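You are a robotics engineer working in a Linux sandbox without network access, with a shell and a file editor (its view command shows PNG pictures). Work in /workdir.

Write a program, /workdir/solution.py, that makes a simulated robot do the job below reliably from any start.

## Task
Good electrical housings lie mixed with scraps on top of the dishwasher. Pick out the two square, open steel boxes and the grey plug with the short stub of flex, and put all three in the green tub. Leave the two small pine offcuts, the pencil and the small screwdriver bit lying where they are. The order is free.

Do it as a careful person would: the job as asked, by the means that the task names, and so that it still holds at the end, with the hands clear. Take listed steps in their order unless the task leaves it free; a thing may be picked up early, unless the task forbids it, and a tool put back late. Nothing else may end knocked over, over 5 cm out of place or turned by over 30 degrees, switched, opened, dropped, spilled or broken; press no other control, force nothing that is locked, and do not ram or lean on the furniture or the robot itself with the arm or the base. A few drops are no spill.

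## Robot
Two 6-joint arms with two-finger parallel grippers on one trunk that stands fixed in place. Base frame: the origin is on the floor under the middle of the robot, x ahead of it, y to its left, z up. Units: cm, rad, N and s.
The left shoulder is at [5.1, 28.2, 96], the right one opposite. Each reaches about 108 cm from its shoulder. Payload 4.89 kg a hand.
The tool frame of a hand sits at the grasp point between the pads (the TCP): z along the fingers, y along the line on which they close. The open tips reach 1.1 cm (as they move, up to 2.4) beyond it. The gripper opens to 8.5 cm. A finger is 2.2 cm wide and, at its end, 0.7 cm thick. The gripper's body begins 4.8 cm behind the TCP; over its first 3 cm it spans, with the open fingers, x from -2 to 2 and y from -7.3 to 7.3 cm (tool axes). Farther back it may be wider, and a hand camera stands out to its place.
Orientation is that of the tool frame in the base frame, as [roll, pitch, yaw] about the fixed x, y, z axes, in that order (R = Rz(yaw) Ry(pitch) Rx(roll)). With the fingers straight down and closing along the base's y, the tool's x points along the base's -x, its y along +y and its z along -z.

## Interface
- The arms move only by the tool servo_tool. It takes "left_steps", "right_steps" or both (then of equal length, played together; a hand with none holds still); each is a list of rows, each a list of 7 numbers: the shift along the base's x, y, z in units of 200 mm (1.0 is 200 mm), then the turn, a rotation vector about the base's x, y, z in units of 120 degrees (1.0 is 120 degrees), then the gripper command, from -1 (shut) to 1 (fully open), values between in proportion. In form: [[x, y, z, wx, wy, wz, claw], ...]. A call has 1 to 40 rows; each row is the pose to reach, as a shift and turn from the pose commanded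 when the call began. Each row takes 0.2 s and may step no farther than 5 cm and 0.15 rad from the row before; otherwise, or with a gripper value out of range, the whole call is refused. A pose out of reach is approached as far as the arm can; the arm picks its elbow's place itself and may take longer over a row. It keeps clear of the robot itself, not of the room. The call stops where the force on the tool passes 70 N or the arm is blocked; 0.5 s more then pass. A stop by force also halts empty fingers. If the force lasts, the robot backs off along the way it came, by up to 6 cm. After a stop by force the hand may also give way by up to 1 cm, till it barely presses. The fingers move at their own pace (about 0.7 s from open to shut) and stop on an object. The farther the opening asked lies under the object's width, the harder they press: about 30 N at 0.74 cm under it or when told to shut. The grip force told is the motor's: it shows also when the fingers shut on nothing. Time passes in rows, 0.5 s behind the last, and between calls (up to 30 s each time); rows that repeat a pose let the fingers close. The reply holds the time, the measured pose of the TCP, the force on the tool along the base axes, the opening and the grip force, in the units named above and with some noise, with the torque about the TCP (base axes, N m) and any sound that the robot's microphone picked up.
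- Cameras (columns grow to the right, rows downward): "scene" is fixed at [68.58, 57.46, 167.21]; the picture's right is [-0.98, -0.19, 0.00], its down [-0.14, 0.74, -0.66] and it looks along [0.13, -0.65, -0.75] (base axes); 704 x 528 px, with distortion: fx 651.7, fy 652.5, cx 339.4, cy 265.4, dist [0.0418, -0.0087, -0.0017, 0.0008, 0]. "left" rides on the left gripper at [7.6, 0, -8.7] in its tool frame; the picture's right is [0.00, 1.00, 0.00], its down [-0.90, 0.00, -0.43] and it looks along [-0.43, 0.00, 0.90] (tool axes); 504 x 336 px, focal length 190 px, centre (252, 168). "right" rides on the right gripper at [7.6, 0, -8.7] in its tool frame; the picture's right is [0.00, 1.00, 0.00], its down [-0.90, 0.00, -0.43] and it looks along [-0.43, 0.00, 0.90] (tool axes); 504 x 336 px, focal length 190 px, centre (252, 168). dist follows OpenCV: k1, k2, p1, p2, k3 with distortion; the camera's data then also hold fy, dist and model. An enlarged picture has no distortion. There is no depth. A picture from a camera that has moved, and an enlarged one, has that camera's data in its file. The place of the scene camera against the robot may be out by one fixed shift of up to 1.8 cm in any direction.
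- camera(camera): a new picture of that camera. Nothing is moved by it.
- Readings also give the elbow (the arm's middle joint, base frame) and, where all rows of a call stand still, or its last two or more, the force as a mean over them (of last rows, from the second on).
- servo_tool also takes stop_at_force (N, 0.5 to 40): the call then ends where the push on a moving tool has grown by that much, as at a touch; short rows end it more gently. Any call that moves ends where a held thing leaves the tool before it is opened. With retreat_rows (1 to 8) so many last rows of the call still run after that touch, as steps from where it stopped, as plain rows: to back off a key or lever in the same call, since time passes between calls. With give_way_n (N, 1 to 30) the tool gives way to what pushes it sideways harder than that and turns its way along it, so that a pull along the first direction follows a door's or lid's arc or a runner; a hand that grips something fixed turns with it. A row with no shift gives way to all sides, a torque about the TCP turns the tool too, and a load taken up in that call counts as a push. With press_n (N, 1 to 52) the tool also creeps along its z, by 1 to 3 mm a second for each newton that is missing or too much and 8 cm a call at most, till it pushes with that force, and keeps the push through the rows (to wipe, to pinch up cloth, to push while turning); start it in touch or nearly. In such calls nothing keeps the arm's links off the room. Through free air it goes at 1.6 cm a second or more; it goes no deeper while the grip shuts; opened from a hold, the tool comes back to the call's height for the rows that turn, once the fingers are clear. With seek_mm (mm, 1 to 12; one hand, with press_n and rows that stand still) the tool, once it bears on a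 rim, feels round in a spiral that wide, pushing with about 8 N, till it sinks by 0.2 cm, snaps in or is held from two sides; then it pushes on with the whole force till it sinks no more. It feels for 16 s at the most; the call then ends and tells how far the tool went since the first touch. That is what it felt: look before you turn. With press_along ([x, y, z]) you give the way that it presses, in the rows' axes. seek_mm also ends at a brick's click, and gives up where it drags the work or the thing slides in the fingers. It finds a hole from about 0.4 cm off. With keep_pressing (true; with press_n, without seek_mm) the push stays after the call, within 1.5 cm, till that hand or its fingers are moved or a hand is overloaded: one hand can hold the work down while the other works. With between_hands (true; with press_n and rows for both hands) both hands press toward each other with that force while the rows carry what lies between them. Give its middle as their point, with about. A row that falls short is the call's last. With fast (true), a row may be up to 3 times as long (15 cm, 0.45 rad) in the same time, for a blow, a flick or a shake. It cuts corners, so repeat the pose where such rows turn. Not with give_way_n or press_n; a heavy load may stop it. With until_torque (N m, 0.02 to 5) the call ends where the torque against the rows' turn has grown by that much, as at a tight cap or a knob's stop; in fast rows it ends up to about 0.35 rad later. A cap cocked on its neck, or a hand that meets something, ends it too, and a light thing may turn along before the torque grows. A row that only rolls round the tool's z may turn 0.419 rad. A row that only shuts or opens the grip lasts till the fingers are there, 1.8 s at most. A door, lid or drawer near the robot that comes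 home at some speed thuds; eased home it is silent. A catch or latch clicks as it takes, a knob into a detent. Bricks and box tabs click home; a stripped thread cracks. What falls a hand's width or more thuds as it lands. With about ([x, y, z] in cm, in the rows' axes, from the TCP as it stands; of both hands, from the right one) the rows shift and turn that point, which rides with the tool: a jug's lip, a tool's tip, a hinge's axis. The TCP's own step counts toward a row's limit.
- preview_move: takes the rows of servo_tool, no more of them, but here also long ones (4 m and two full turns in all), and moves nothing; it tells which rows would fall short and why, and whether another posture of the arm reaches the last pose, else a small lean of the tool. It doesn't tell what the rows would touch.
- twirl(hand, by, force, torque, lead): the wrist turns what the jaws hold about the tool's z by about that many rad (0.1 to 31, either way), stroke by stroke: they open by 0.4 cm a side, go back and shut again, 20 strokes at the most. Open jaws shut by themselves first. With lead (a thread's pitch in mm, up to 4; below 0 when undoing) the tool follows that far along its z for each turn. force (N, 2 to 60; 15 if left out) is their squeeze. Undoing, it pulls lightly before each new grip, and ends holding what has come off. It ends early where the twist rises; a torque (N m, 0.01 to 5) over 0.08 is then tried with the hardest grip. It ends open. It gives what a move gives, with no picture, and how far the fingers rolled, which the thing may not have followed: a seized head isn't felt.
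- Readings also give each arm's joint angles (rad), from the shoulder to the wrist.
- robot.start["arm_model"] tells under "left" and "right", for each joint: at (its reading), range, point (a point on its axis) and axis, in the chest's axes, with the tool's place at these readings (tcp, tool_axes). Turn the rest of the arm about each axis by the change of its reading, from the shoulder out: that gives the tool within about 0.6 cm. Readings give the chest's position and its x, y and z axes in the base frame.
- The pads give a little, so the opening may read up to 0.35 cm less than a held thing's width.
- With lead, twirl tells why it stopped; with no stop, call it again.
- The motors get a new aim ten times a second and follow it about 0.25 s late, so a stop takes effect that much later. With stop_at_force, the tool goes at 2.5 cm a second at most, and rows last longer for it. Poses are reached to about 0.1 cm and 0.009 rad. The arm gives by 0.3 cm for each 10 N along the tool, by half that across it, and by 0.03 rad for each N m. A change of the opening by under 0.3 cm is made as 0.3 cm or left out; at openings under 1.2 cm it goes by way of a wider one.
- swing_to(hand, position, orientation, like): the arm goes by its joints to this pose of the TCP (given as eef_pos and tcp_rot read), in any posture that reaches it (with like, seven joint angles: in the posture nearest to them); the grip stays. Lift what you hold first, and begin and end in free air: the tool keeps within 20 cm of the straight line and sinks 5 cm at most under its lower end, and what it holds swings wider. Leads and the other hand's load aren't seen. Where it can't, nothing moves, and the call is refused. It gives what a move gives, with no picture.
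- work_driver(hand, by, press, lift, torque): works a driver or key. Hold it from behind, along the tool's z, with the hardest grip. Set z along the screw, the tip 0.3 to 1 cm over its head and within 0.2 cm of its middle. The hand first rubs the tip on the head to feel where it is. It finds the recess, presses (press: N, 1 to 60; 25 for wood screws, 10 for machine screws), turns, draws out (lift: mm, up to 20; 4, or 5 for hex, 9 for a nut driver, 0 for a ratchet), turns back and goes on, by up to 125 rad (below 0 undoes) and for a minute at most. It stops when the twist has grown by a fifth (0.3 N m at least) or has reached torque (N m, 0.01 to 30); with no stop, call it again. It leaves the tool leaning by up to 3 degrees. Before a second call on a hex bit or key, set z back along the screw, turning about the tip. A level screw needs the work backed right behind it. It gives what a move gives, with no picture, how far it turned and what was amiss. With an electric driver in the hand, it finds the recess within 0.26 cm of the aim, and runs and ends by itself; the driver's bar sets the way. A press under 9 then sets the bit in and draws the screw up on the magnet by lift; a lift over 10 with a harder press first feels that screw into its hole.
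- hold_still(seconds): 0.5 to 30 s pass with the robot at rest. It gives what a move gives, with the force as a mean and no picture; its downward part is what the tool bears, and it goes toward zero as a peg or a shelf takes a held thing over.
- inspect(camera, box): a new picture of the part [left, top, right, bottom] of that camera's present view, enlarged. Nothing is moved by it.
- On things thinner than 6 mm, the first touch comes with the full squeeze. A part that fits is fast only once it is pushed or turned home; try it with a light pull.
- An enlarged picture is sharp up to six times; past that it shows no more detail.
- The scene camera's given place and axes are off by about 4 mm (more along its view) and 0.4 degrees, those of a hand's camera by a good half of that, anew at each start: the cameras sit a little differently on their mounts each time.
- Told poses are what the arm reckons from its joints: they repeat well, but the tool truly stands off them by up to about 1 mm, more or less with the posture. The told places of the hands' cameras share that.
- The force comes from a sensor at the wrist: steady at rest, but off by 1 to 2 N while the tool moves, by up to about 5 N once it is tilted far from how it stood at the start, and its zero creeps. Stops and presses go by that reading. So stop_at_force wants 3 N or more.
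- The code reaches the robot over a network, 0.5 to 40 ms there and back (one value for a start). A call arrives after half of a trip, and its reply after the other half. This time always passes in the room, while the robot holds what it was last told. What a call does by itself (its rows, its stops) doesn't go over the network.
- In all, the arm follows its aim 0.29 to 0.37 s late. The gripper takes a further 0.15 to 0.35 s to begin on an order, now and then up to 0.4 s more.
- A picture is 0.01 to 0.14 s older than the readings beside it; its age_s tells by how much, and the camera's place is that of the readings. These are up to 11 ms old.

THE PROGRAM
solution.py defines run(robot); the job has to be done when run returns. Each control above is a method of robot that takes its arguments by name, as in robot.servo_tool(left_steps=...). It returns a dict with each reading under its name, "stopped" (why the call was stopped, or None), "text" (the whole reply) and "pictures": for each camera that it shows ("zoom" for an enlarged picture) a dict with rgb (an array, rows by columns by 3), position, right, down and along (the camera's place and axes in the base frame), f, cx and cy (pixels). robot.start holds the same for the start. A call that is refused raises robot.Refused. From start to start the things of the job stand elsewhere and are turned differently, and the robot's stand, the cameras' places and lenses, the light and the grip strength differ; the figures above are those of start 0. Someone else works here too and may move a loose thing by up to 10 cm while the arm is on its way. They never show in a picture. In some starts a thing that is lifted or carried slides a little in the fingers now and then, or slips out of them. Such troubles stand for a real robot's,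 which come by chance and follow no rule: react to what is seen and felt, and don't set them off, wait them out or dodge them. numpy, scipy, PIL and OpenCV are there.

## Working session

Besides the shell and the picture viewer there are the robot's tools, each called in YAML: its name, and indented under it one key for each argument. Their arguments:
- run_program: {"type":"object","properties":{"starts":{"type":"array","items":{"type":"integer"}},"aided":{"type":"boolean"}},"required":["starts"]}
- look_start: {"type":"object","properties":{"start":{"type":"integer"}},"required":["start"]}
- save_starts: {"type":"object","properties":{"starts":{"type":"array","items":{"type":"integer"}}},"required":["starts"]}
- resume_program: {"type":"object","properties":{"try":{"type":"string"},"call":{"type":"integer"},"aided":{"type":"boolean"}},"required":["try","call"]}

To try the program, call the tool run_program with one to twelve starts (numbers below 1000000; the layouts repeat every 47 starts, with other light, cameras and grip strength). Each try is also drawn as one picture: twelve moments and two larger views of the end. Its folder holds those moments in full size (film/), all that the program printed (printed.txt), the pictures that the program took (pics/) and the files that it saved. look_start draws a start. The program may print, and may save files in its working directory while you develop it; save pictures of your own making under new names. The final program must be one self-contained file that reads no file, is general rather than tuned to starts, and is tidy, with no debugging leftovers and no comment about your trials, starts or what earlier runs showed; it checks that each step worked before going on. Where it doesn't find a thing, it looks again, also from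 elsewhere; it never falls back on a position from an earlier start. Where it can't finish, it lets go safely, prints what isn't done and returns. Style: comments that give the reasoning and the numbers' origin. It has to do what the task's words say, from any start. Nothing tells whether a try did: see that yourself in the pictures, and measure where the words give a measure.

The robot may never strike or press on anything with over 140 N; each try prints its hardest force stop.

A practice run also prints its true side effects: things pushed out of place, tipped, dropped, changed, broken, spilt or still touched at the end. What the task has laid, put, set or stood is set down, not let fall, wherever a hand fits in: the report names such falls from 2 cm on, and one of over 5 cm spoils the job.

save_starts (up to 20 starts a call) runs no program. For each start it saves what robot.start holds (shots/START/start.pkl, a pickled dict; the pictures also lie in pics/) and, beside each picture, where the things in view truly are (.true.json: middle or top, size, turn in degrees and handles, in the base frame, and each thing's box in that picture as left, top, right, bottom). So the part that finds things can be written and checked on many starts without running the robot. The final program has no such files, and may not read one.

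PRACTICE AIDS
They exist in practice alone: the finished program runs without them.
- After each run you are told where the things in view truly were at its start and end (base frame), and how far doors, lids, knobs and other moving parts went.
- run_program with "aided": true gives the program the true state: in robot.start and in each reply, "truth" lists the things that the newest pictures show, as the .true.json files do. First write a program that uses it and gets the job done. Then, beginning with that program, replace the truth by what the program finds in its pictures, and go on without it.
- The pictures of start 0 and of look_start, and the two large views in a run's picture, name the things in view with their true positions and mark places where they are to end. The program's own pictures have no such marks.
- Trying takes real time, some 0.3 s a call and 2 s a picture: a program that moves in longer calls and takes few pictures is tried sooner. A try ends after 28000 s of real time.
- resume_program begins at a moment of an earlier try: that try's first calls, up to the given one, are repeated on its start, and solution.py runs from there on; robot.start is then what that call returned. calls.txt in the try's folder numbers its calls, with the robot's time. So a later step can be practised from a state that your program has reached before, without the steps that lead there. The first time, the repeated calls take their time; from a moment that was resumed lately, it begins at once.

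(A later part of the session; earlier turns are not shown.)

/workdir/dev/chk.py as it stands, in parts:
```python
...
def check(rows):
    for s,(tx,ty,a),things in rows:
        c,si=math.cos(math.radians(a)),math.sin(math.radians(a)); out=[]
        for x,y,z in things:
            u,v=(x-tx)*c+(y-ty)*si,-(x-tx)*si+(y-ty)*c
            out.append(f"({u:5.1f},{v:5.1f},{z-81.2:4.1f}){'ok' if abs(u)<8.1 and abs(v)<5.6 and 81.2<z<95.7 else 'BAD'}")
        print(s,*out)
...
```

View /workdir/runs/044_start486/film.png

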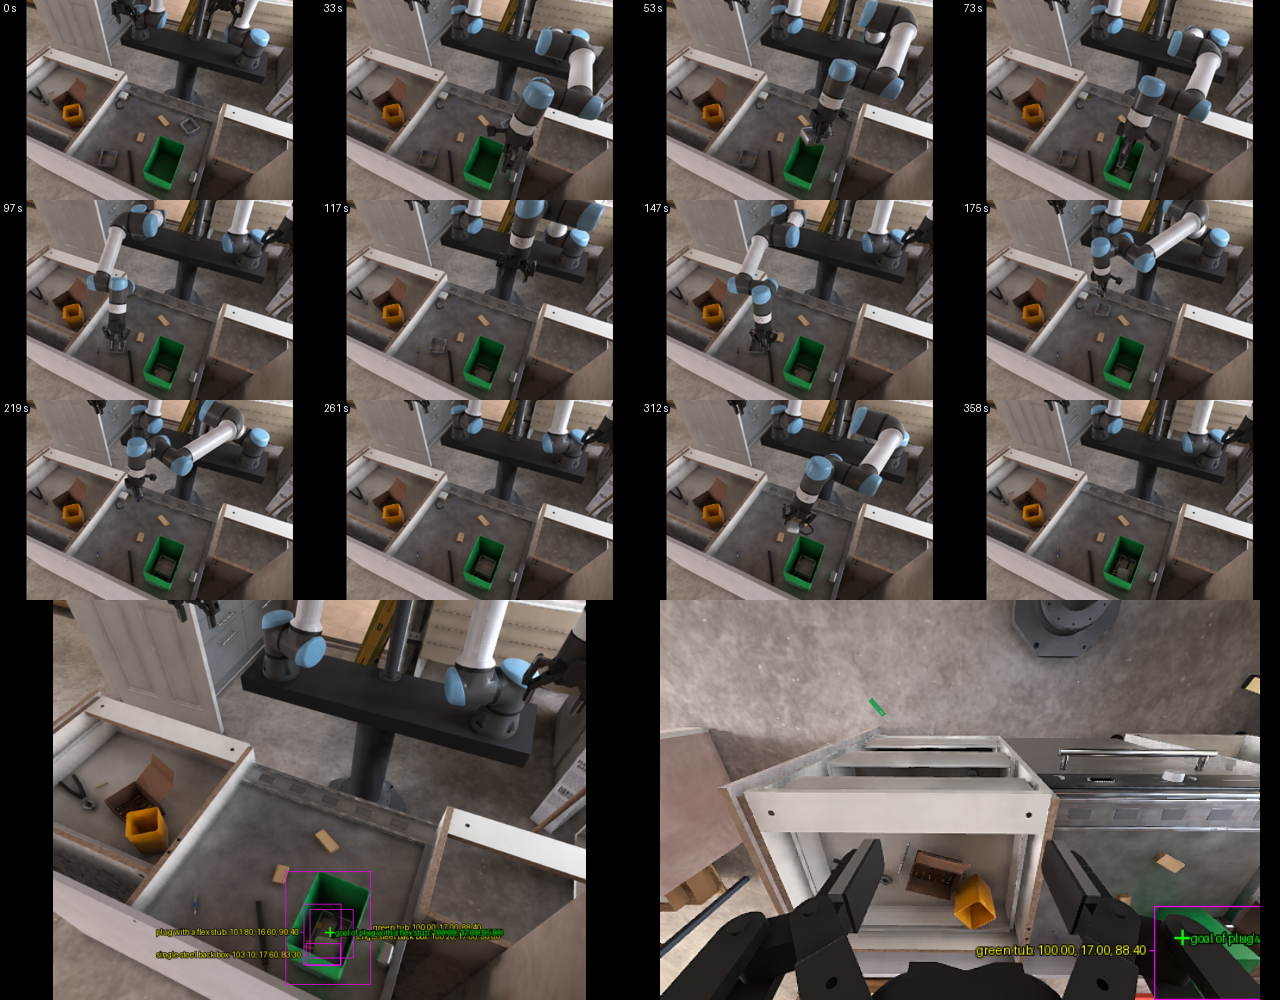

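View /workdir/runs/044_start484/film.png

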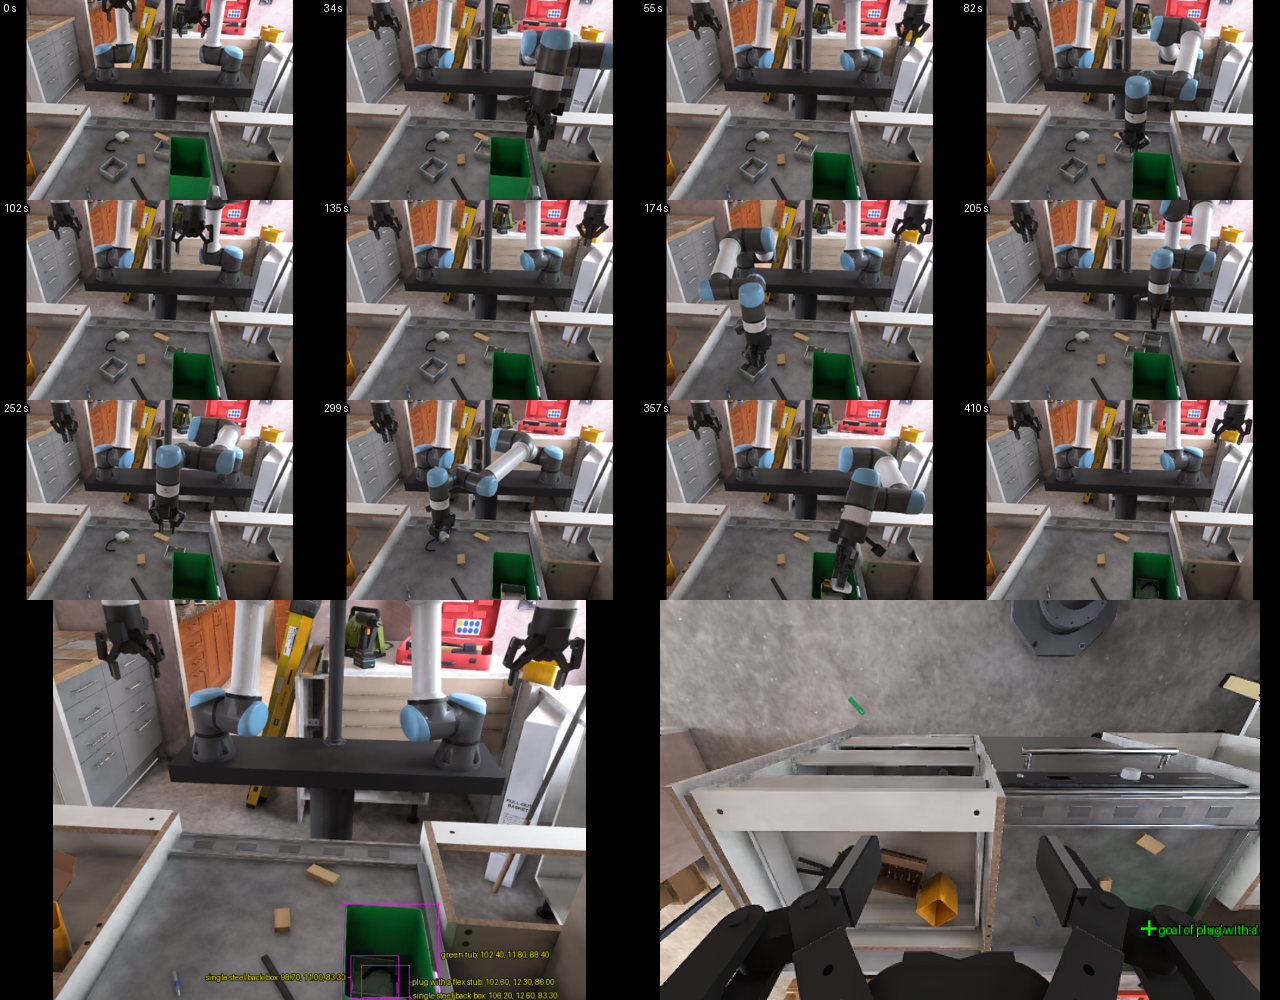

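run_program:
  starts: [494,495,496,497,498,499,500,501,502,503,504,505]
  aided: false

```text
start 494: the program ran to its end; ended at 242 s after 94 calls; force stops 0; side effects: none; picture: runs/045_start494/film.png
truly, at the start (base frame, cm): single steel back box middle [84.3, 22.5, 82.9], turned 95.0 degrees; green tub middle [102.9, 21.0, 88.4], turned 22.0 degrees; single steel back box middle [85.4, -17.6, 82.9], turned -60.0 degrees; plug with a flex stub middle [75.2, -4.8, 82.4], turned 56.0 degrees
truly, at the end (base frame, cm): single steel back box middle [106.6, 23.1, 83.3], turned -66.0 degrees; green tub middle [102.9, 21.0, 88.4], turned 21.0 degrees; single steel back box middle [99.3, 21.4, 84.9], turned 114.0 degrees; plug with a flex stub middle [104.2, 21.1, 88.1], turned -60.0 degrees
truly, parts that move: built-in dishwasher program dial turns from 0 (shut) to 240 (open) degrees: 0 at the start, 0 to 0 on the way, 0 at the end; top peninsula drawer slides from 0 (shut) to 400 (open) mm: 0 at the start, 0 to 0 on the way, 0 at the end; built-in dishwasher door turns from 0 (shut) to 88 (open) degrees: -0 at the start, -0 to -0 on the way, -0 at the end
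The box is in the tub.
The box is in the tub.
Looking again, as the fingers did not close on the plug as planned.
The plug is in the tub.
Both boxes and the plug are in the tub.

start 495: the program ran to its end; ended at 279 s after 109 calls; force stops 0; side effects: none; picture: runs/045_start495/film.png
truly, at the start (base frame, cm): single steel back box middle [75.5, 16.0, 82.9], turned -95.0 degrees; green tub middle [104.8, 18.2, 88.4], turned -94.0 degrees; single steel back box middle [85.2, 4.2, 82.9], turned 174.0 degrees; plug with a flex stub middle [71.4, -16.3, 82.4], turned 7.0 degrees
truly, at the end (base frame, cm): single steel back box middle [106.6, 20.1, 83.3], turned 175.0 degrees; green tub middle [105.0, 18.0, 88.4], turned -95.0 degrees; single steel back box middle [106.0, 13.8, 85.2], turned 175.0 degrees; plug with a flex stub middle [106.7, 17.6, 87.7], turned -14.0 degrees
truly, parts that move: built-in dishwasher program dial turns from 0 (shut) to 240 (open) degrees: 0 at the start, 0 to 0 on the way, 0 at the end; built-in dishwasher door turns from 0 (shut) to 88 (open) degrees: -0 at the start, -0 to -0 on the way, -0 at the end
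Looking again, as the fingers did not close on the box as planned.
Looking again, as the box slipped from the left hand.
The box is in the tub.
The box is in the tub.
The plug is in the tub.
Both boxes and the plug are in the tub.

start 496: the program ran to its end; ended at 359 s after 137 calls; force stops 0; side effects: none; picture: runs/045_start496/film.png
truly, at the start (base frame, cm): single steel back box middle [74.0, 10.2, 82.9], turned 103.0 degrees; green tub middle [92.0, 11.9, 88.4], turned -155.0 degrees; single steel back box middle [92.0, -17.7, 82.9], turned 13.0 degrees; plug with a flex stub middle [72.1, -26.0, 82.4], turned -67.0 degrees
truly, at the end (base frame, cm): single steel back box middle [95.4, 6.9, 87.0], turned -66.0 degrees; green tub middle [97.0, 7.7, 88.4], turned -154.0 degrees; single steel back box middle [96.2, 6.9, 83.3], turned -59.0 degrees; plug with a flex stub middle [96.5, 6.0, 89.6], turned -60.0 degrees
truly, parts that move: built-in dishwasher program dial turns from 0 (shut) to 240 (open) degrees: 0 at the start, 0 to 0 on the way, 0 at the end; top peninsula drawer slides from 0 (shut) to 400 (open) mm: 0 at the start, 0 to 0 on the way, 0 at the end
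Looking again, as the tub seems to have been moved.
Looking again, as the box slipped from the left hand.
Looking again, as the box slipped from the left hand.
The box is in the tub.
The box is in the tub.
The plug is in the tub.
Both boxes and the plug are in the tub.

start 497: the program ran to its end; ended at 401 s after 156 calls; force stops 0; side effects: none; picture: runs/045_start497/film.png
truly, at the start (base frame, cm): single steel back box middle [81.5, 6.5, 82.9], turned 47.0 degrees; green tub middle [100.2, 10.4, 88.4], turned 84.0 degrees; single steel back box middle [92.3, -26.2, 82.9], turned 111.0 degrees; plug with a flex stub middle [79.3, -22.9, 82.4], turned 128.0 degrees
truly, at the end (base frame, cm): single steel back box middle [100.9, 12.1, 86.8], turned 177.0 degrees; green tub middle [100.2, 10.4, 88.4], turned 84.0 degrees; single steel back box middle [101.6, 9.8, 83.3], turned 178.0 degrees; plug with a flex stub middle [101.6, 12.4, 89.7], turned 166.0 degrees
truly, parts that move: built-in dishwasher program dial turns from 0 (shut) to 240 (open) degrees: 0 at the start, 0 to 0 on the way, 0 at the end; built-in dishwasher door turns from 0 (shut) to 88 (open) degrees: -0 at the start, -0 to -0 on the way, -0 at the end; top peninsula drawer slides from 0 (shut) to 400 (open) mm: 0 at the start, 0 to 0 on the way, 0 at the end
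Looking again, as the box slipped from the left hand.
Looking again, as the box slipped from the left hand.
Looking again, as the box slipped from the left hand.
The box is in the tub.
The box is in the tub.
The plug is in the tub.
Both boxes and the plug are in the tub.

start 498: the program ran to its end; ended at 328 s after 130 calls; force stops 0; side effects: none; picture: runs/045_start498/film.png
truly, at the start (base frame, cm): single steel back box middle [77.8, 14.0, 82.9], turned -83.0 degrees; green tub middle [92.1, 13.8, 88.4], turned -70.0 degrees; single steel back box middle [91.2, -25.6, 82.9], turned 148.0 degrees; plug with a flex stub middle [78.6, -17.7, 82.4], turned -95.0 degrees
truly, at the end (base frame, cm): single steel back box middle [91.1, 17.3, 83.3], turned -73.0 degrees; green tub middle [92.1, 13.8, 88.4], turned -70.0 degrees; single steel back box middle [92.8, 10.0, 84.9], turned -163.0 degrees; plug with a flex stub middle [92.8, 13.6, 87.3], turned 16.0 degrees
truly, parts that move: built-in dishwasher program dial turns from 0 (shut) to 240 (open) degrees: 0 at the start, 0 to 0 on the way, 0 at the end; built-in dishwasher door turns from 0 (shut) to 88 (open) degrees: -0 at the start, -0 to -0 on the way, -0 at the end; top peninsula drawer slides from 0 (shut) to 400 (open) mm: 0 at the start, 0 to 0 on the way, 0 at the end
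Looking again, as the box slipped from the left hand.
The box is in the tub.
Looking again, as the box slipped from the left hand.
The box is in the tub.
The plug is in the tub.
Both boxes and the plug are in the tub.

start 499: the program ran to its end; ended at 193 s after 74 calls; force stops 0; side effects: none; picture: runs/045_start499/film.png
truly, at the start (base frame, cm): single steel back box middle [70.5, 23.8, 82.9], turned 4.0 degrees; green tub middle [88.2, 23.3, 88.4], turned 10.0 degrees; single steel back box middle [80.6, -20.0, 82.9], turned 134.0 degrees; plug with a flex stub middle [72.4, -3.2, 82.4], turned -150.0 degrees
truly, at the end (base frame, cm): single steel back box middle [92.4, 24.1, 83.3], turned 100.0 degrees; green tub middle [88.2, 23.3, 88.4], turned 10.0 degrees; single steel back box middle [85.1, 22.9, 84.9], turned -80.0 degrees; plug with a flex stub middle [91.0, 23.5, 87.9], turned 77.0 degrees
truly, parts that move: built-in dishwasher program dial turns from 0 (shut) to 240 (open) degrees: 0 at the start, 0 to 0 on the way, 0 at the end; top peninsula drawer slides from 0 (shut) to 400 (open) mm: 0 at the start, 0 to 0 on the way, 0 at the end; built-in dishwasher door turns from 0 (shut) to 88 (open) degrees: -0 at the start, -0 to -0 on the way, -0 at the end
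The box is in the tub.
The box is in the tub.
The plug is in the tub.
Both boxes and the plug are in the tub.

start 500: the program ran to its end; ended at 233 s after 88 calls; force stops 0; side effects: none; picture: runs/045_start500/film.png
truly, at the start (base frame, cm): single steel back box middle [79.3, 5.8, 82.9], turned 0.0 degrees; green tub middle [95.0, 12.7, 88.4], turned 0.0 degrees; single steel back box middle [83.0, -21.3, 82.9], turned -162.0 degrees; plug with a flex stub middle [72.2, -21.4, 82.4], turned -14.0 degrees
truly, at the end (base frame, cm): single steel back box middle [101.7, 12.7, 83.3], turned 92.0 degrees; green tub middle [98.0, 12.7, 88.4], turned 0.0 degrees; single steel back box middle [94.1, 13.8, 84.9], turned 90.0 degrees; plug with a flex stub middle [97.9, 12.4, 87.3], turned -97.0 degrees
truly, parts that move: built-in dishwasher program dial turns from 0 (shut) to 240 (open) degrees: 0 at the start, 0 to 0 on the way, 0 at the end; built-in dishwasher door turns from 0 (shut) to 88 (open) degrees: -0 at the start, -0 to -0 on the way, -0 at the end
Looking again, as the tub seems to have been moved.
The box is in the tub.
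The box is in the tub.
The plug is in the tub.
Both boxes and the plug are in the tub.

start 501: the program ran to its end; ended at 208 s after 78 calls; force stops 0; side effects: none; picture: runs/045_start501/film.png
truly, at the start (base frame, cm): single steel back box middle [73.0, 9.1, 82.9], turned 165.0 degrees; green tub middle [90.4, 19.6, 88.4], turned -49.0 degrees; single steel back box middle [87.4, -17.4, 82.9], turned 91.0 degrees; plug with a flex stub middle [74.0, -15.2, 82.4], turned -50.0 degrees
truly, at the end (base frame, cm): single steel back box middle [92.7, 16.3, 83.3], turned -140.0 degrees; green tub middle [90.4, 19.6, 88.4], turned -48.0 degrees; single steel back box middle [87.9, 22.5, 83.3], turned -139.0 degrees; plug with a flex stub middle [92.2, 18.2, 86.3], turned 52.0 degrees
truly, parts that move: built-in dishwasher program dial turns from 0 (shut) to 240 (open) degrees: 0 at the start, 0 to 0 on the way, 0 at the end; built-in dishwasher door turns from 0 (shut) to 88 (open) degrees: -0 at the start, -0 to -0 on the way, -0 at the end; top peninsula drawer slides from 0 (shut) to 400 (open) mm: 0 at the start, 0 to 0 on the way, 0 at the end
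The box is in the tub.
The box is in the tub.
The plug is in the tub.
Both boxes and the plug are in the tub.

start 502: the program ran to its end; ended at 306 s after 123 calls; force stops 0; side effects: none; picture: runs/045_start502/film.png
truly, at the start (base frame, cm): single steel back box middle [78.6, 21.4, 82.9], turned 46.0 degrees; green tub middle [97.1, 20.7, 88.4], turned -101.0 degrees; single steel back box middle [95.0, -12.5, 82.9], turned -86.0 degrees; plug with a flex stub middle [82.9, -10.0, 82.4], turned 130.0 degrees
truly, at the end (base frame, cm): single steel back box middle [96.6, 17.0, 83.3], turned -10.0 degrees; green tub middle [97.1, 20.7, 88.4], turned -101.0 degrees; single steel back box middle [97.3, 18.5, 86.8], turned 171.0 degrees; plug with a flex stub middle [98.2, 21.9, 90.1], turned 161.0 degrees
truly, parts that move: built-in dishwasher program dial turns from 0 (shut) to 240 (open) degrees: 0 at the start, 0 to 0 on the way, 0 at the end; top peninsula drawer slides from 0 (shut) to 400 (open) mm: 0 at the start, 0 to 0 on the way, 0 at the end
The box is in the tub.
Looking again, as the box slipped from the left hand.
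Looking again, as the box slipped from the left hand.
The box is in the tub.
The plug is in the tub.
Both boxes and the plug are in the tub.

start 503: the program ran to its end; ended at 204 s after 76 calls; force stops 0; side effects: none; picture: runs/045_start503/film.png
truly, at the start (base frame, cm): single steel back box middle [80.2, 14.8, 82.9], turned 128.0 degrees; green tub middle [101.7, 12.4, 88.4], turned -172.0 degrees; single steel back box middle [80.3, 4.1, 82.9], turned -95.0 degrees; plug with a flex stub middle [83.5, -17.7, 82.4], turned 137.0 degrees
truly, at the end (base frame, cm): single steel back box middle [105.0, 12.1, 83.3], turned -83.0 degrees; green tub middle [101.7, 12.4, 88.4], turned -172.0 degrees; single steel back box middle [97.7, 12.5, 85.0], turned 97.0 degrees; plug with a flex stub middle [102.0, 11.9, 87.2], turned -111.0 degrees
truly, parts that move: built-in dishwasher program dial turns from 0 (shut) to 240 (open) degrees: 0 at the start, 0 to 0 on the way, 0 at the end
The box is in the tub.
The box is in the tub.
The plug is in the tub.
Both boxes and the plug are in the tub.

start 504: the program ran to its end; ended at 320 s after 127 calls; force stops 0; side effects: none; picture: runs/045_start504/film.png
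truly, at the start (base frame, cm): single steel back box middle [80.9, 12.8, 82.9], turned -22.0 degrees; green tub middle [100.4, 14.9, 88.4], turned 13.0 degrees; single steel back box middle [93.4, -14.6, 82.9], turned 164.0 degrees; plug with a flex stub middle [79.4, -14.7, 82.4], turned 16.0 degrees
truly, at the end (base frame, cm): single steel back box middle [104.7, 15.4, 83.3], turned 103.0 degrees; green tub middle [100.4, 14.9, 88.4], turned 13.0 degrees; single steel back box middle [102.1, 15.5, 86.8], turned 98.0 degrees; plug with a flex stub middle [100.0, 14.4, 89.4], turned -69.0 degrees
truly, parts that move: built-in dishwasher program dial turns from 0 (shut) to 240 (open) degrees: 0 at the start, 0 to 0 on the way, 0 at the end; built-in dishwasher door turns from 0 (shut) to 88 (open) degrees: -0 at the start, -0 to -0 on the way, -0 at the end
The box is in the tub.
Looking again, as the box slipped from the left hand.
Looking again, as the box slipped from the left hand.
The box is in the tub.
The plug is in the tub.
Both boxes and the plug are in the tub.

start 505: the program ran to its end; ended at 403 s after 157 calls; force stops 0; side effects: none; picture: runs/045_start505/film.png
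truly, at the start (base frame, cm): single steel back box middle [80.2, 14.4, 82.9], turned 67.0 degrees; green tub middle [102.2, 4.1, 88.4], turned 113.0 degrees; single steel back box middle [86.8, -7.5, 82.9], turned -13.0 degrees; plug with a flex stub middle [74.7, -28.0, 82.4], turned -95.0 degrees
truly, at the end (base frame, cm): single steel back box middle [104.9, 0.6, 83.3], turned -159.0 degrees; green tub middle [102.4, 3.9, 88.4], turned 113.0 degrees; single steel back box middle [102.2, 7.5, 83.3], turned -71.0 degrees; plug with a flex stub middle [103.0, 3.5, 84.9], turned 33.0 degrees
truly, parts that move: built-in dishwasher program dial turns from 0 (shut) to 240 (open) degrees: 0 at the start, 0 to 0 on the way, 0 at the end; top peninsula drawer slides from 0 (shut) to 400 (open) mm: 0 at the start, 0 to 0 on the way, 0 at the end
The box is in the tub.
The box is in the tub.
Looking again, as the tub is not where it stood.
Looking again, as the plug slipped from the left hand.
Looking again, as the plug slipped from the left hand.
Looking again, as the plug slipped from the left hand.
The plug is in the tub.
Both boxes and the plug are in the tub.
```

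run_program:
  starts: [506,507,508,509,510,511,512,513,514,515,516,522]
  aided: false

```text
start 506: the program ran to its end; ended at 226 s after 86 calls; force stops 0; side effects: none; picture: runs/046_start506/film.png
truly, at the start (base frame, cm): single steel back box middle [72.2, 11.0, 82.9], turned 51.0 degrees; green tub middle [92.1, 5.1, 88.4], turned 96.0 degrees; single steel back box middle [91.1, -31.6, 82.9], turned 179.0 degrees; plug with a flex stub middle [77.3, -28.9, 82.4], turned -2.0 degrees
truly, at the end (base frame, cm): single steel back box middle [91.9, 2.0, 83.3], turned 6.0 degrees; green tub middle [92.1, 5.1, 88.4], turned 96.0 degrees; single steel back box middle [91.0, 9.0, 85.0], turned 6.0 degrees; plug with a flex stub middle [93.2, 2.4, 87.8], turned 11.0 degrees
truly, parts that move: built-in dishwasher program dial turns from 0 (shut) to 240 (open) degrees: 0 at the start, 0 to 0 on the way, 0 at the end; top peninsula drawer slides from 0 (shut) to 400 (open) mm: 0 at the start, 0 to 0 on the way, 0 at the end
The box is in the tub.
The box is in the tub.
The plug is in the tub.
Both boxes and the plug are in the tub.

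start 507: the program ran to its end; ended at 227 s after 90 calls; force stops 0; side effects: none; picture: runs/046_start507/film.png
truly, at the start (base frame, cm): single steel back box middle [74.2, 26.9, 82.9], turned 176.0 degrees; green tub middle [91.8, 19.9, 88.4], turned -145.0 degrees; single steel back box middle [79.8, -5.1, 82.9], turned 82.0 degrees; plug with a flex stub middle [77.3, -20.2, 82.4], turned -18.0 degrees
truly, at the end (base frame, cm): single steel back box middle [94.9, 22.9, 83.3], turned 126.0 degrees; green tub middle [91.8, 19.9, 88.4], turned -145.0 degrees; single steel back box middle [88.6, 17.8, 83.3], turned -53.0 degrees; plug with a flex stub middle [91.6, 21.1, 86.6], turned -64.0 degrees
truly, parts that move: built-in dishwasher program dial turns from 0 (shut) to 240 (open) degrees: 0 at the start, 0 to 0 on the way, 0 at the end; built-in dishwasher door turns from 0 (shut) to 88 (open) degrees: -0 at the start, -0 to -0 on the way, -0 at the end; top peninsula drawer slides from 0 (shut) to 400 (open) mm: 0 at the start, 0 to 0 on the way, 0 at the end
Looking again, as the box slipped from the left hand.
The box is in the tub.
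The box is in the tub.
The plug is in the tub.
Both boxes and the plug are in the tub.

start 508: the program ran to its end; ended at 265 s after 101 calls; force stops 0; side effects: none; picture: runs/046_start508/film.png
truly, at the start (base frame, cm): single steel back box middle [75.2, 21.4, 82.9], turned -72.0 degrees; green tub middle [95.4, 16.9, 88.4], turned 169.0 degrees; single steel back box middle [101.0, -25.6, 82.9], turned 99.0 degrees; plug with a flex stub middle [79.5, -26.6, 82.4], turned -100.0 degrees
truly, at the end (base frame, cm): single steel back box middle [92.1, 17.1, 83.3], turned 79.0 degrees; green tub middle [95.4, 16.9, 88.4], turned 169.0 degrees; single steel back box middle [92.9, 17.4, 86.8], turned -104.0 degrees; plug with a flex stub middle [93.3, 17.3, 89.7], turned -94.0 degrees
truly, parts that move: built-in dishwasher power button slides from 0 (shut) to 2 (open) mm: -0 at the start, -0 to -0 on the way, -0 at the end; built-in dishwasher program dial turns from 0 (shut) to 240 (open) degrees: 0 at the start, 0 to 0 on the way, 0 at the end; built-in dishwasher door turns from 0 (shut) to 88 (open) degrees: -0 at the start, -0 to -0 on the way, -0 at the end; top peninsula drawer slides from 0 (shut) to 400 (open) mm: 0 at the start, 0 to 0 on the way, 0 at the end
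The box is in the tub.
The box is in the tub.
The plug is in the tub.
Both boxes and the plug are in the tub.

start 509: the program ran to its end; ended at 215 s after 87 calls; force stops 0; side effects: none; picture: runs/046_start509/film.png
truly, at the start (base frame, cm): single steel back box middle [74.9, 10.3, 82.9], turned 154.0 degrees; green tub middle [87.7, 11.5, 88.4], turned -88.0 degrees; single steel back box middle [92.2, -21.9, 82.9], turned -99.0 degrees; plug with a flex stub middle [75.3, -19.4, 82.4], turned 153.0 degrees
truly, at the end (base frame, cm): single steel back box middle [87.1, 14.9, 83.3], turned -179.0 degrees; green tub middle [87.7, 11.5, 88.4], turned -88.0 degrees; single steel back box middle [87.8, 15.7, 86.8], turned 4.0 degrees; plug with a flex stub middle [89.6, 10.8, 86.2], turned 160.0 degrees
truly, parts that move: built-in dishwasher program dial turns from 0 (shut) to 240 (open) degrees: 0 at the start, 0 to 0 on the way, 0 at the end; built-in dishwasher door turns from 0 (shut) to 88 (open) degrees: -0 at the start, -0 to -0 on the way, -0 at the end; top peninsula drawer slides from 0 (shut) to 400 (open) mm: 0 at the start, 0 to 0 on the way, 0 at the end
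The box is in the tub.
The box is in the tub.
The plug is in the tub.
Both boxes and the plug are in the tub.

start 510: the program ran to its end; ended at 288 s after 112 calls; force stops 0; side effects: none; picture: runs/046_start510/film.png
truly, at the start (base frame, cm): single steel back box middle [85.1, 14.8, 82.9], turned -121.0 degrees; green tub middle [106.9, 12.2, 88.4], turned 9.0 degrees; single steel back box middle [102.5, -13.5, 82.9], turned -102.0 degrees; plug with a flex stub middle [78.7, -23.0, 82.4], turned -176.0 degrees
truly, at the end (base frame, cm): single steel back box middle [105.1, 7.0, 83.3], turned -165.0 degrees; green tub middle [106.9, 8.0, 88.4], turned 11.0 degrees; single steel back box middle [105.8, 6.0, 86.8], turned 12.0 degrees; plug with a flex stub middle [108.4, 8.8, 89.6], turned 132.0 degrees
truly, parts that move: built-in dishwasher program dial turns from 0 (shut) to 240 (open) degrees: 0 at the start, 0 to 0 on the way, 0 at the end; top peninsula drawer slides from 0 (shut) to 400 (open) mm: 0 at the start, 0 to 0 on the way, 0 at the end
Looking again, as the tub seems to have been moved.
The box is in the tub.
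The box is in the tub.
The plug is in the tub.
Both boxes and the plug are in the tub.

start 511: the program ran to its end; ended at 269 s after 102 calls; force stops 0; side effects: none; picture: runs/046_start511/film.png
truly, at the start (base frame, cm): single steel back box middle [79.4, 10.9, 82.9], turned 150.0 degrees; green tub middle [100.5, 19.3, 88.4], turned -11.0 degrees; single steel back box middle [99.5, -14.8, 82.9], turned 171.0 degrees; plug with a flex stub middle [75.7, -19.0, 82.4], turned 108.0 degrees
truly, at the end (base frame, cm): single steel back box middle [103.3, 18.2, 83.3], turned -102.0 degrees; green tub middle [100.4, 19.3, 88.4], turned -11.0 degrees; single steel back box middle [96.7, 21.1, 85.0], turned 78.0 degrees; plug with a flex stub middle [100.4, 19.0, 86.6], turned -126.0 degrees
truly, parts that move: built-in dishwasher program dial turns from 0 (shut) to 240 (open) degrees: 0 at the start, 0 to 0 on the way, 0 at the end; built-in dishwasher door turns from 0 (shut) to 88 (open) degrees: -0 at the start, -0 to -0 on the way, -0 at the end; top peninsula drawer slides from 0 (shut) to 400 (open) mm: 0 at the start, 0 to 0 on the way, 0 at the end
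The box is in the tub.
The box is in the tub.
The plug is in the tub.
Both boxes and the plug are in the tub.

start 512: the program ran to its end; ended at 294 s after 120 calls; force stops 0; side effects: none; picture: runs/046_start512/film.png
truly, at the start (base frame, cm): single steel back box middle [71.5, 15.6, 82.9], turned 1.0 degrees; green tub middle [88.3, 15.5, 88.4], turned -21.0 degrees; single steel back box middle [86.4, -2.7, 82.9], turned -3.0 degrees; plug with a flex stub middle [76.2, -22.6, 82.4], turned 163.0 degrees
truly, at the end (base frame, cm): single steel back box middle [92.2, 13.5, 83.3], turned 68.0 degrees; green tub middle [88.3, 15.5, 88.4], turned -21.0 degrees; single steel back box middle [85.5, 17.0, 83.3], turned -112.0 degrees; plug with a flex stub middle [86.5, 17.2, 86.3], turned -138.0 degrees
truly, parts that move: built-in dishwasher program dial turns from 0 (shut) to 240 (open) degrees: 0 at the start, 0 to 0 on the way, 0 at the end; top peninsula drawer slides from 0 (shut) to 400 (open) mm: 0 at the start, 0 to 0 on the way, 0 at the end
The box is in the tub.
The box is in the tub.
Looking again, as the plug slipped from the right hand.
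Looking again, as the plug slipped from the right hand.
The plug is in the tub.
Both boxes and the plug are in the tub.

start 513: the program ran to its end; ended at 237 s after 90 calls; force stops 0; side effects: none; picture: runs/046_start513/film.png
truly, at the start (base frame, cm): single steel back box middle [80.1, 9.8, 82.9], turned -163.0 degrees; green tub middle [95.0, 11.3, 88.4], turned 0.0 degrees; single steel back box middle [88.4, -19.8, 82.9], turned -27.0 degrees; plug with a flex stub middle [74.3, -20.3, 82.4], turned -111.0 degrees
truly, at the end (base frame, cm): single steel back box middle [98.1, 11.3, 83.3], turned 91.0 degrees; green tub middle [94.9, 11.3, 88.4], turned 0.0 degrees; single steel back box middle [90.9, 11.5, 85.0], turned -90.0 degrees; plug with a flex stub middle [95.1, 11.7, 88.4], turned -87.0 degrees
truly, parts that move: built-in dishwasher program dial turns from 0 (shut) to 240 (open) degrees: 0 at the start, 0 to 0 on the way, 0 at the end
The box is in the tub.
The box is in the tub.
The plug is in the tub.
Both boxes and the plug are in the tub.

start 514: the program ran to its end; ended at 271 s after 106 calls; force stops 0; side effects: none; picture: runs/046_start514/film.png
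truly, at the start (base frame, cm): single steel back box middle [87.5, 5.0, 82.9], turned -37.0 degrees; green tub middle [102.4, 6.7, 88.4], turned 73.0 degrees; single steel back box middle [87.1, -26.2, 82.9], turned 56.0 degrees; plug with a flex stub middle [75.4, -22.6, 82.4], turned -169.0 degrees
truly, at the end (base frame, cm): single steel back box middle [105.0, 8.9, 83.3], turned -15.0 degrees; green tub middle [102.6, 6.6, 88.4], turned 74.0 degrees; single steel back box middle [103.1, 2.3, 85.1], turned -16.0 degrees; plug with a flex stub middle [105.1, 8.8, 87.8], turned 164.0 degrees
truly, parts that move: built-in dishwasher program dial turns from 0 (shut) to 240 (open) degrees: 0 at the start, 0 to 0 on the way, 0 at the end; top peninsula drawer slides from 0 (shut) to 400 (open) mm: 0 at the start, 0 to 0 on the way, 0 at the end
The box is in the tub.
The box is in the tub.
The plug is in the tub.
Both boxes and the plug are in the tub.

start 515: the program ran to its end; ended at 452 s after 176 calls; force stops 0; side effects: none; picture: runs/046_start515/film.png
truly, at the start (base frame, cm): single steel back box middle [78.7, 16.1, 82.9], turned -64.0 degrees; green tub middle [98.1, 16.7, 88.4], turned -43.0 degrees; single steel back box middle [84.6, -19.7, 82.9], turned 110.0 degrees; plug with a flex stub middle [71.7, -17.4, 82.4], turned 175.0 degrees
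truly, at the end (base frame, cm): single steel back box middle [101.5, 15.0, 83.3], turned 52.0 degrees; green tub middle [98.0, 16.8, 88.4], turned -43.0 degrees; single steel back box middle [95.6, 19.5, 83.3], turned 53.0 degrees; plug with a flex stub middle [98.8, 17.6, 84.7], turned -135.0 degrees
truly, parts that move: built-in dishwasher program dial turns from 0 (shut) to 240 (open) degrees: 0 at the start, 0 to 0 on the way, 0 at the end; built-in dishwasher door turns from 0 (shut) to 88 (open) degrees: -0 at the start, -0 to -0 on the way, -0 at the end; top peninsula drawer slides from 0 (shut) to 400 (open) mm: 0 at the start, 0 to 0 on the way, 0 at the end
Looking again, as the box slipped from the left hand.
The box is in the tub.
Looking again, as the box slipped from the left hand.
Looking again, as the box slipped from the left hand.
The box is in the tub.
Looking again, as the plug slipped from the left hand.
Looking again, as the fingers met something on the way to the plug.
The plug is in the tub.
Both boxes and the plug are in the tub.

start 516: the program ran to its end; ended at 219 s after 88 calls; force stops 0; side effects: none; picture: runs/046_start516/film.png
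truly, at the start (base frame, cm): single steel back box middle [72.2, 25.2, 82.9], turned 95.0 degrees; green tub middle [90.3, 19.2, 88.4], turned -27.0 degrees; single steel back box middle [87.8, -16.6, 82.9], turned -36.0 degrees; plug with a flex stub middle [74.5, -17.5, 82.4], turned 8.0 degrees
truly, at the end (base frame, cm): single steel back box middle [93.7, 10.2, 83.3], turned -116.0 degrees; green tub middle [90.0, 12.1, 88.4], turned -26.0 degrees; single steel back box middle [86.3, 14.1, 83.3], turned 63.0 degrees; plug with a flex stub middle [90.4, 12.8, 88.1], turned -129.0 degrees
truly, parts that move: built-in dishwasher program dial turns from 0 (shut) to 240 (open) degrees: 0 at the start, 0 to 0 on the way, 0 at the end; top peninsula drawer slides from 0 (shut) to 400 (open) mm: 0 at the start, 0 to 0 on the way, 0 at the end
Looking again, as the tub seems to have been moved.
The box is in the tub.
The box is in the tub.
The plug is in the tub.
Both boxes and the plug are in the tub.

start 522: the program ran to its end; ended at 257 s after 100 calls; force stops 0; side effects: none; picture: runs/046_start522/film.png
truly, at the start (base frame, cm): single steel back box middle [72.4, 16.2, 82.9], turned -9.0 degrees; green tub middle [88.6, 13.3, 88.4], turned 146.0 degrees; single steel back box middle [92.1, -23.5, 82.9], turned -75.0 degrees; plug with a flex stub middle [72.8, -24.5, 82.4], turned 85.0 degrees
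truly, at the end (base frame, cm): single steel back box middle [85.2, 16.1, 83.3], turned -124.0 degrees; green tub middle [88.5, 13.3, 88.4], turned 146.0 degrees; single steel back box middle [91.6, 10.6, 83.3], turned -123.0 degrees; plug with a flex stub middle [88.1, 13.1, 88.2], turned 45.0 degrees
truly, parts that move: built-in dishwasher program dial turns from 0 (shut) to 240 (open) degrees: 0 at the start, 0 to 0 on the way, 0 at the end; built-in dishwasher start button slides from 0 (shut) to 2 (open) mm: -0 at the start, -0 to -0 on the way, -0 at the end; top peninsula drawer slides from 0 (shut) to 400 (open) mm: 0 at the start, 0 to 0 on the way, 0 at the end; built-in dishwasher door turns from 0 (shut) to 88 (open) degrees: -0 at the start, -0 to -0 on the way, -0 at the end
The box is in the tub.
The box is in the tub.
The plug is in the tub.
Both boxes and the plug are in the tub.
```

```bash
cd /workdir && python - <<'E'
import sys; sys.dont_write_bytecode=True; sys.path.insert(0,'dev')
from chk import check
check([
(494,(102.9,21,21),[(106.6,23.1,83.3),(99.3,21.4,84.9),(104.2,21.1,88.1)]),
(495,(105,18,-95),[(106.6,20.1,83.3),(106,13.8,85.2),(106.7,17.6,87.7)]),
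(496,(97,7.7,-154),[(95.4,6.9,87),(96.2,6.9,83.3),(96.5,6,89.6)]),
(497,(100.2,10.4,84),[(100.9,12.1,86.8),(101.6,9.8,83.3),(101.6,12.4,89.7)]),
(498,(92.1,13.8,-70),[(91.1,17.3,83.3),(92.8,10,84.9),(92.8,13.6,87.3)]),
(499,(88.2,23.3,10),[(92.4,24.1,83.3),(85.1,22.9,84.9),(91,23.5,87.9)]),
(500,(98,12.7,0),[(101.7,12.7,83.3),(94.1,13.8,84.9),(97.9,12.4,87.3)]),
(501,(90.4,19.6,-48),[(92.7,16.3,83.3),(87.9,22.5,83.3),(92.2,18.2,86.3)]),
(502,(97.1,20.7,-101),[(96.6,17,83.3),(97.3,18.5,86.8),(98.2,21.9,90.1)]),
(503,(101.7,12.4,-172),[(105,12.1,83.3),(97.7,12.5,85),(102,11.9,87.2)]),
(504,(100.4,14.9,13),[(104.7,15.4,83.3),(102.1,15.5,86.8),(100,14.4,89.4)]),
(505,(102.4,3.9,113),[(104.9,0.6,83.3),(102.2,7.5,83.3),(103,3.5,84.9)]),
(506,(92.1,5.1,96),[(91.9,2,83.3),(91,9,85),(93.2,2.4,87.8)]),
(507,(91.8,19.9,-145),[(94.9,22.9,83.3),(88.6,17.8,83.3),(91.6,21.1,86.6)]),
(508,(95.4,16.9,169),[(92.1,17.1,83.3),(92.9,17.4,86.8),(93.3,17.3,89.7)]),
(509,(87.7,11.5,-88),[(87.1,14.9,83.3),(87.8,15.7,86.8),(89.6,10.8,86.2)]),
(510,(106.9,8,11),[(105.1,7,83.3),(105.8,6,86.8),(108.4,8.8,89.6)]),
(511,(100.4,19.3,-11),[(103.3,18.2,83.3),(96.7,21.1,85),(100.4,19,86.6)]),
(512,(88.3,15.5,-21),[(92.2,13.5,83.3),(85.5,17,83.3),(86.5,17.2,86.3)]),
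(513,(94.9,11.3,0),[(98.1,11.3,83.3),(90.9,11.5,85),(95.1,11.7,88.4)]),
(514,(102.6,6.6,74),[(105,8.9,83.3),(103.1,2.3,85.1),(105.1,8.8,87.8)]),
(515,(98,16.8,-43),[(101.5,15,83.3),(95.6,19.5,83.3),(98.8,17.6,84.7)]),
(516,(90,12.1,-26),[(93.7,10.2,83.3),(86.3,14.1,83.3),(90.4,12.8,88.1)]),
(522,(88.5,13.3,146),[(85.2,16.1,83.3),(91.6,10.6,83.3),(88.1,13.1,88.2)])])
E
echo; md5sum solution.py runs/04[456]_start*/solution.py | cut -c1-32 | sort | uniq -c
echo; cat runs/04[456]_start*/printed.txt | grep -i "looking again\|not done\|withdraw" | sort | uniq -c
for k in slipped "did not close\|met something" "tub seems\|tub is not"; do echo "$k: $(grep -l "$k" runs/04[456]_start*/printed.txt | wc -l) tries"; done
```

```text
494 (  4.2,  0.6, 2.1)ok ( -3.2,  1.7, 3.7)ok (  1.2, -0.4, 6.9)ok
495 ( -2.2,  1.4, 2.1)ok (  4.1,  1.4, 4.0)ok (  0.3,  1.7, 6.5)ok
496 (  1.8,  0.0, 5.8)ok (  1.1,  0.4, 2.1)ok (  1.2,  1.3, 8.4)ok
497 (  1.8, -0.5, 5.6)ok ( -0.5, -1.5, 2.1)ok (  2.1, -1.2, 8.5)ok
498 ( -3.6,  0.3, 2.1)ok (  3.8, -0.6, 3.7)ok (  0.4,  0.6, 6.1)ok
499 (  4.3,  0.1, 2.1)ok ( -3.1,  0.1, 3.7)ok (  2.8, -0.3, 6.7)ok
500 (  3.7,  0.0, 2.1)ok ( -3.9,  1.1, 3.7)ok ( -0.1, -0.3, 6.1)ok
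501 (  4.0, -0.5, 2.1)ok ( -3.8,  0.1, 2.1)ok (  2.2,  0.4, 5.1)ok
502 (  3.7,  0.2, 2.1)ok (  2.1,  0.6, 5.6)ok ( -1.4,  0.9, 8.9)ok
503 ( -3.2,  0.8, 2.1)ok (  3.9, -0.7, 3.8)ok ( -0.2,  0.5, 6.0)ok
504 (  4.3, -0.5, 2.1)ok (  1.8,  0.2, 5.6)ok ( -0.5, -0.4, 8.2)ok
505 ( -4.0, -1.0, 2.1)ok (  3.4, -1.2, 2.1)ok ( -0.6, -0.4, 3.7)ok
506 ( -3.1,  0.5, 2.1)ok (  4.0,  0.7, 3.8)ok ( -2.8, -0.8, 6.6)ok
507 ( -4.3, -0.7, 2.1)ok (  3.8, -0.1, 2.1)ok ( -0.5, -1.1, 5.4)ok
508 (  3.3,  0.4, 2.1)ok (  2.5, -0.0, 5.6)ok (  2.1,  0.0, 8.5)ok
509 ( -3.4, -0.5, 2.1)ok ( -4.2,  0.2, 5.6)ok (  0.8,  1.9, 5.0)ok
510 ( -2.0, -0.6, 2.1)ok ( -1.5, -1.8, 5.6)ok (  1.6,  0.5, 8.4)ok
511 (  3.1, -0.5, 2.1)ok ( -4.0,  1.1, 3.8)ok (  0.1, -0.3, 5.4)ok
512 (  4.4, -0.5, 2.1)ok ( -3.2,  0.4, 2.1)ok ( -2.3,  0.9, 5.1)ok
513 (  3.2,  0.0, 2.1)ok ( -4.0,  0.2, 3.8)ok (  0.2,  0.4, 7.2)ok
514 (  2.9, -1.7, 2.1)ok ( -4.0, -1.7, 3.9)ok (  2.8, -1.8, 6.6)ok
515 (  3.8,  1.1, 2.1)ok ( -3.6,  0.3, 2.1)ok (  0.0,  1.1, 3.5)ok
516 (  4.2, -0.1, 2.1)ok ( -4.2,  0.2, 2.1)ok (  0.1,  0.8, 6.9)ok
522 (  4.3, -0.5, 2.1)ok ( -4.1,  0.5, 2.1)ok (  0.2,  0.4, 7.0)ok

     37 aa5e46ee5d2eb8aa48a77bc1bdd88b9c

     20 Looking again, as the box slipped from the left hand.
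      3 Looking again, as the fingers did not close on the box as planned.
      1 Looking again, as the fingers did not close on the plug as planned.
      2 Looking again, as the fingers met something on the way to the plug.
      5 Looking again, as the plug slipped from the left hand.
      2 Looking again, as the plug slipped from the right hand.
      1 Looking again, as the tub is not where it stood.
      8 Looking again, as the tub seems to have been moved.
slipped: 13 tries
did not close\|met something: 5 tries
tub seems\|tub is not: 9 tries
```

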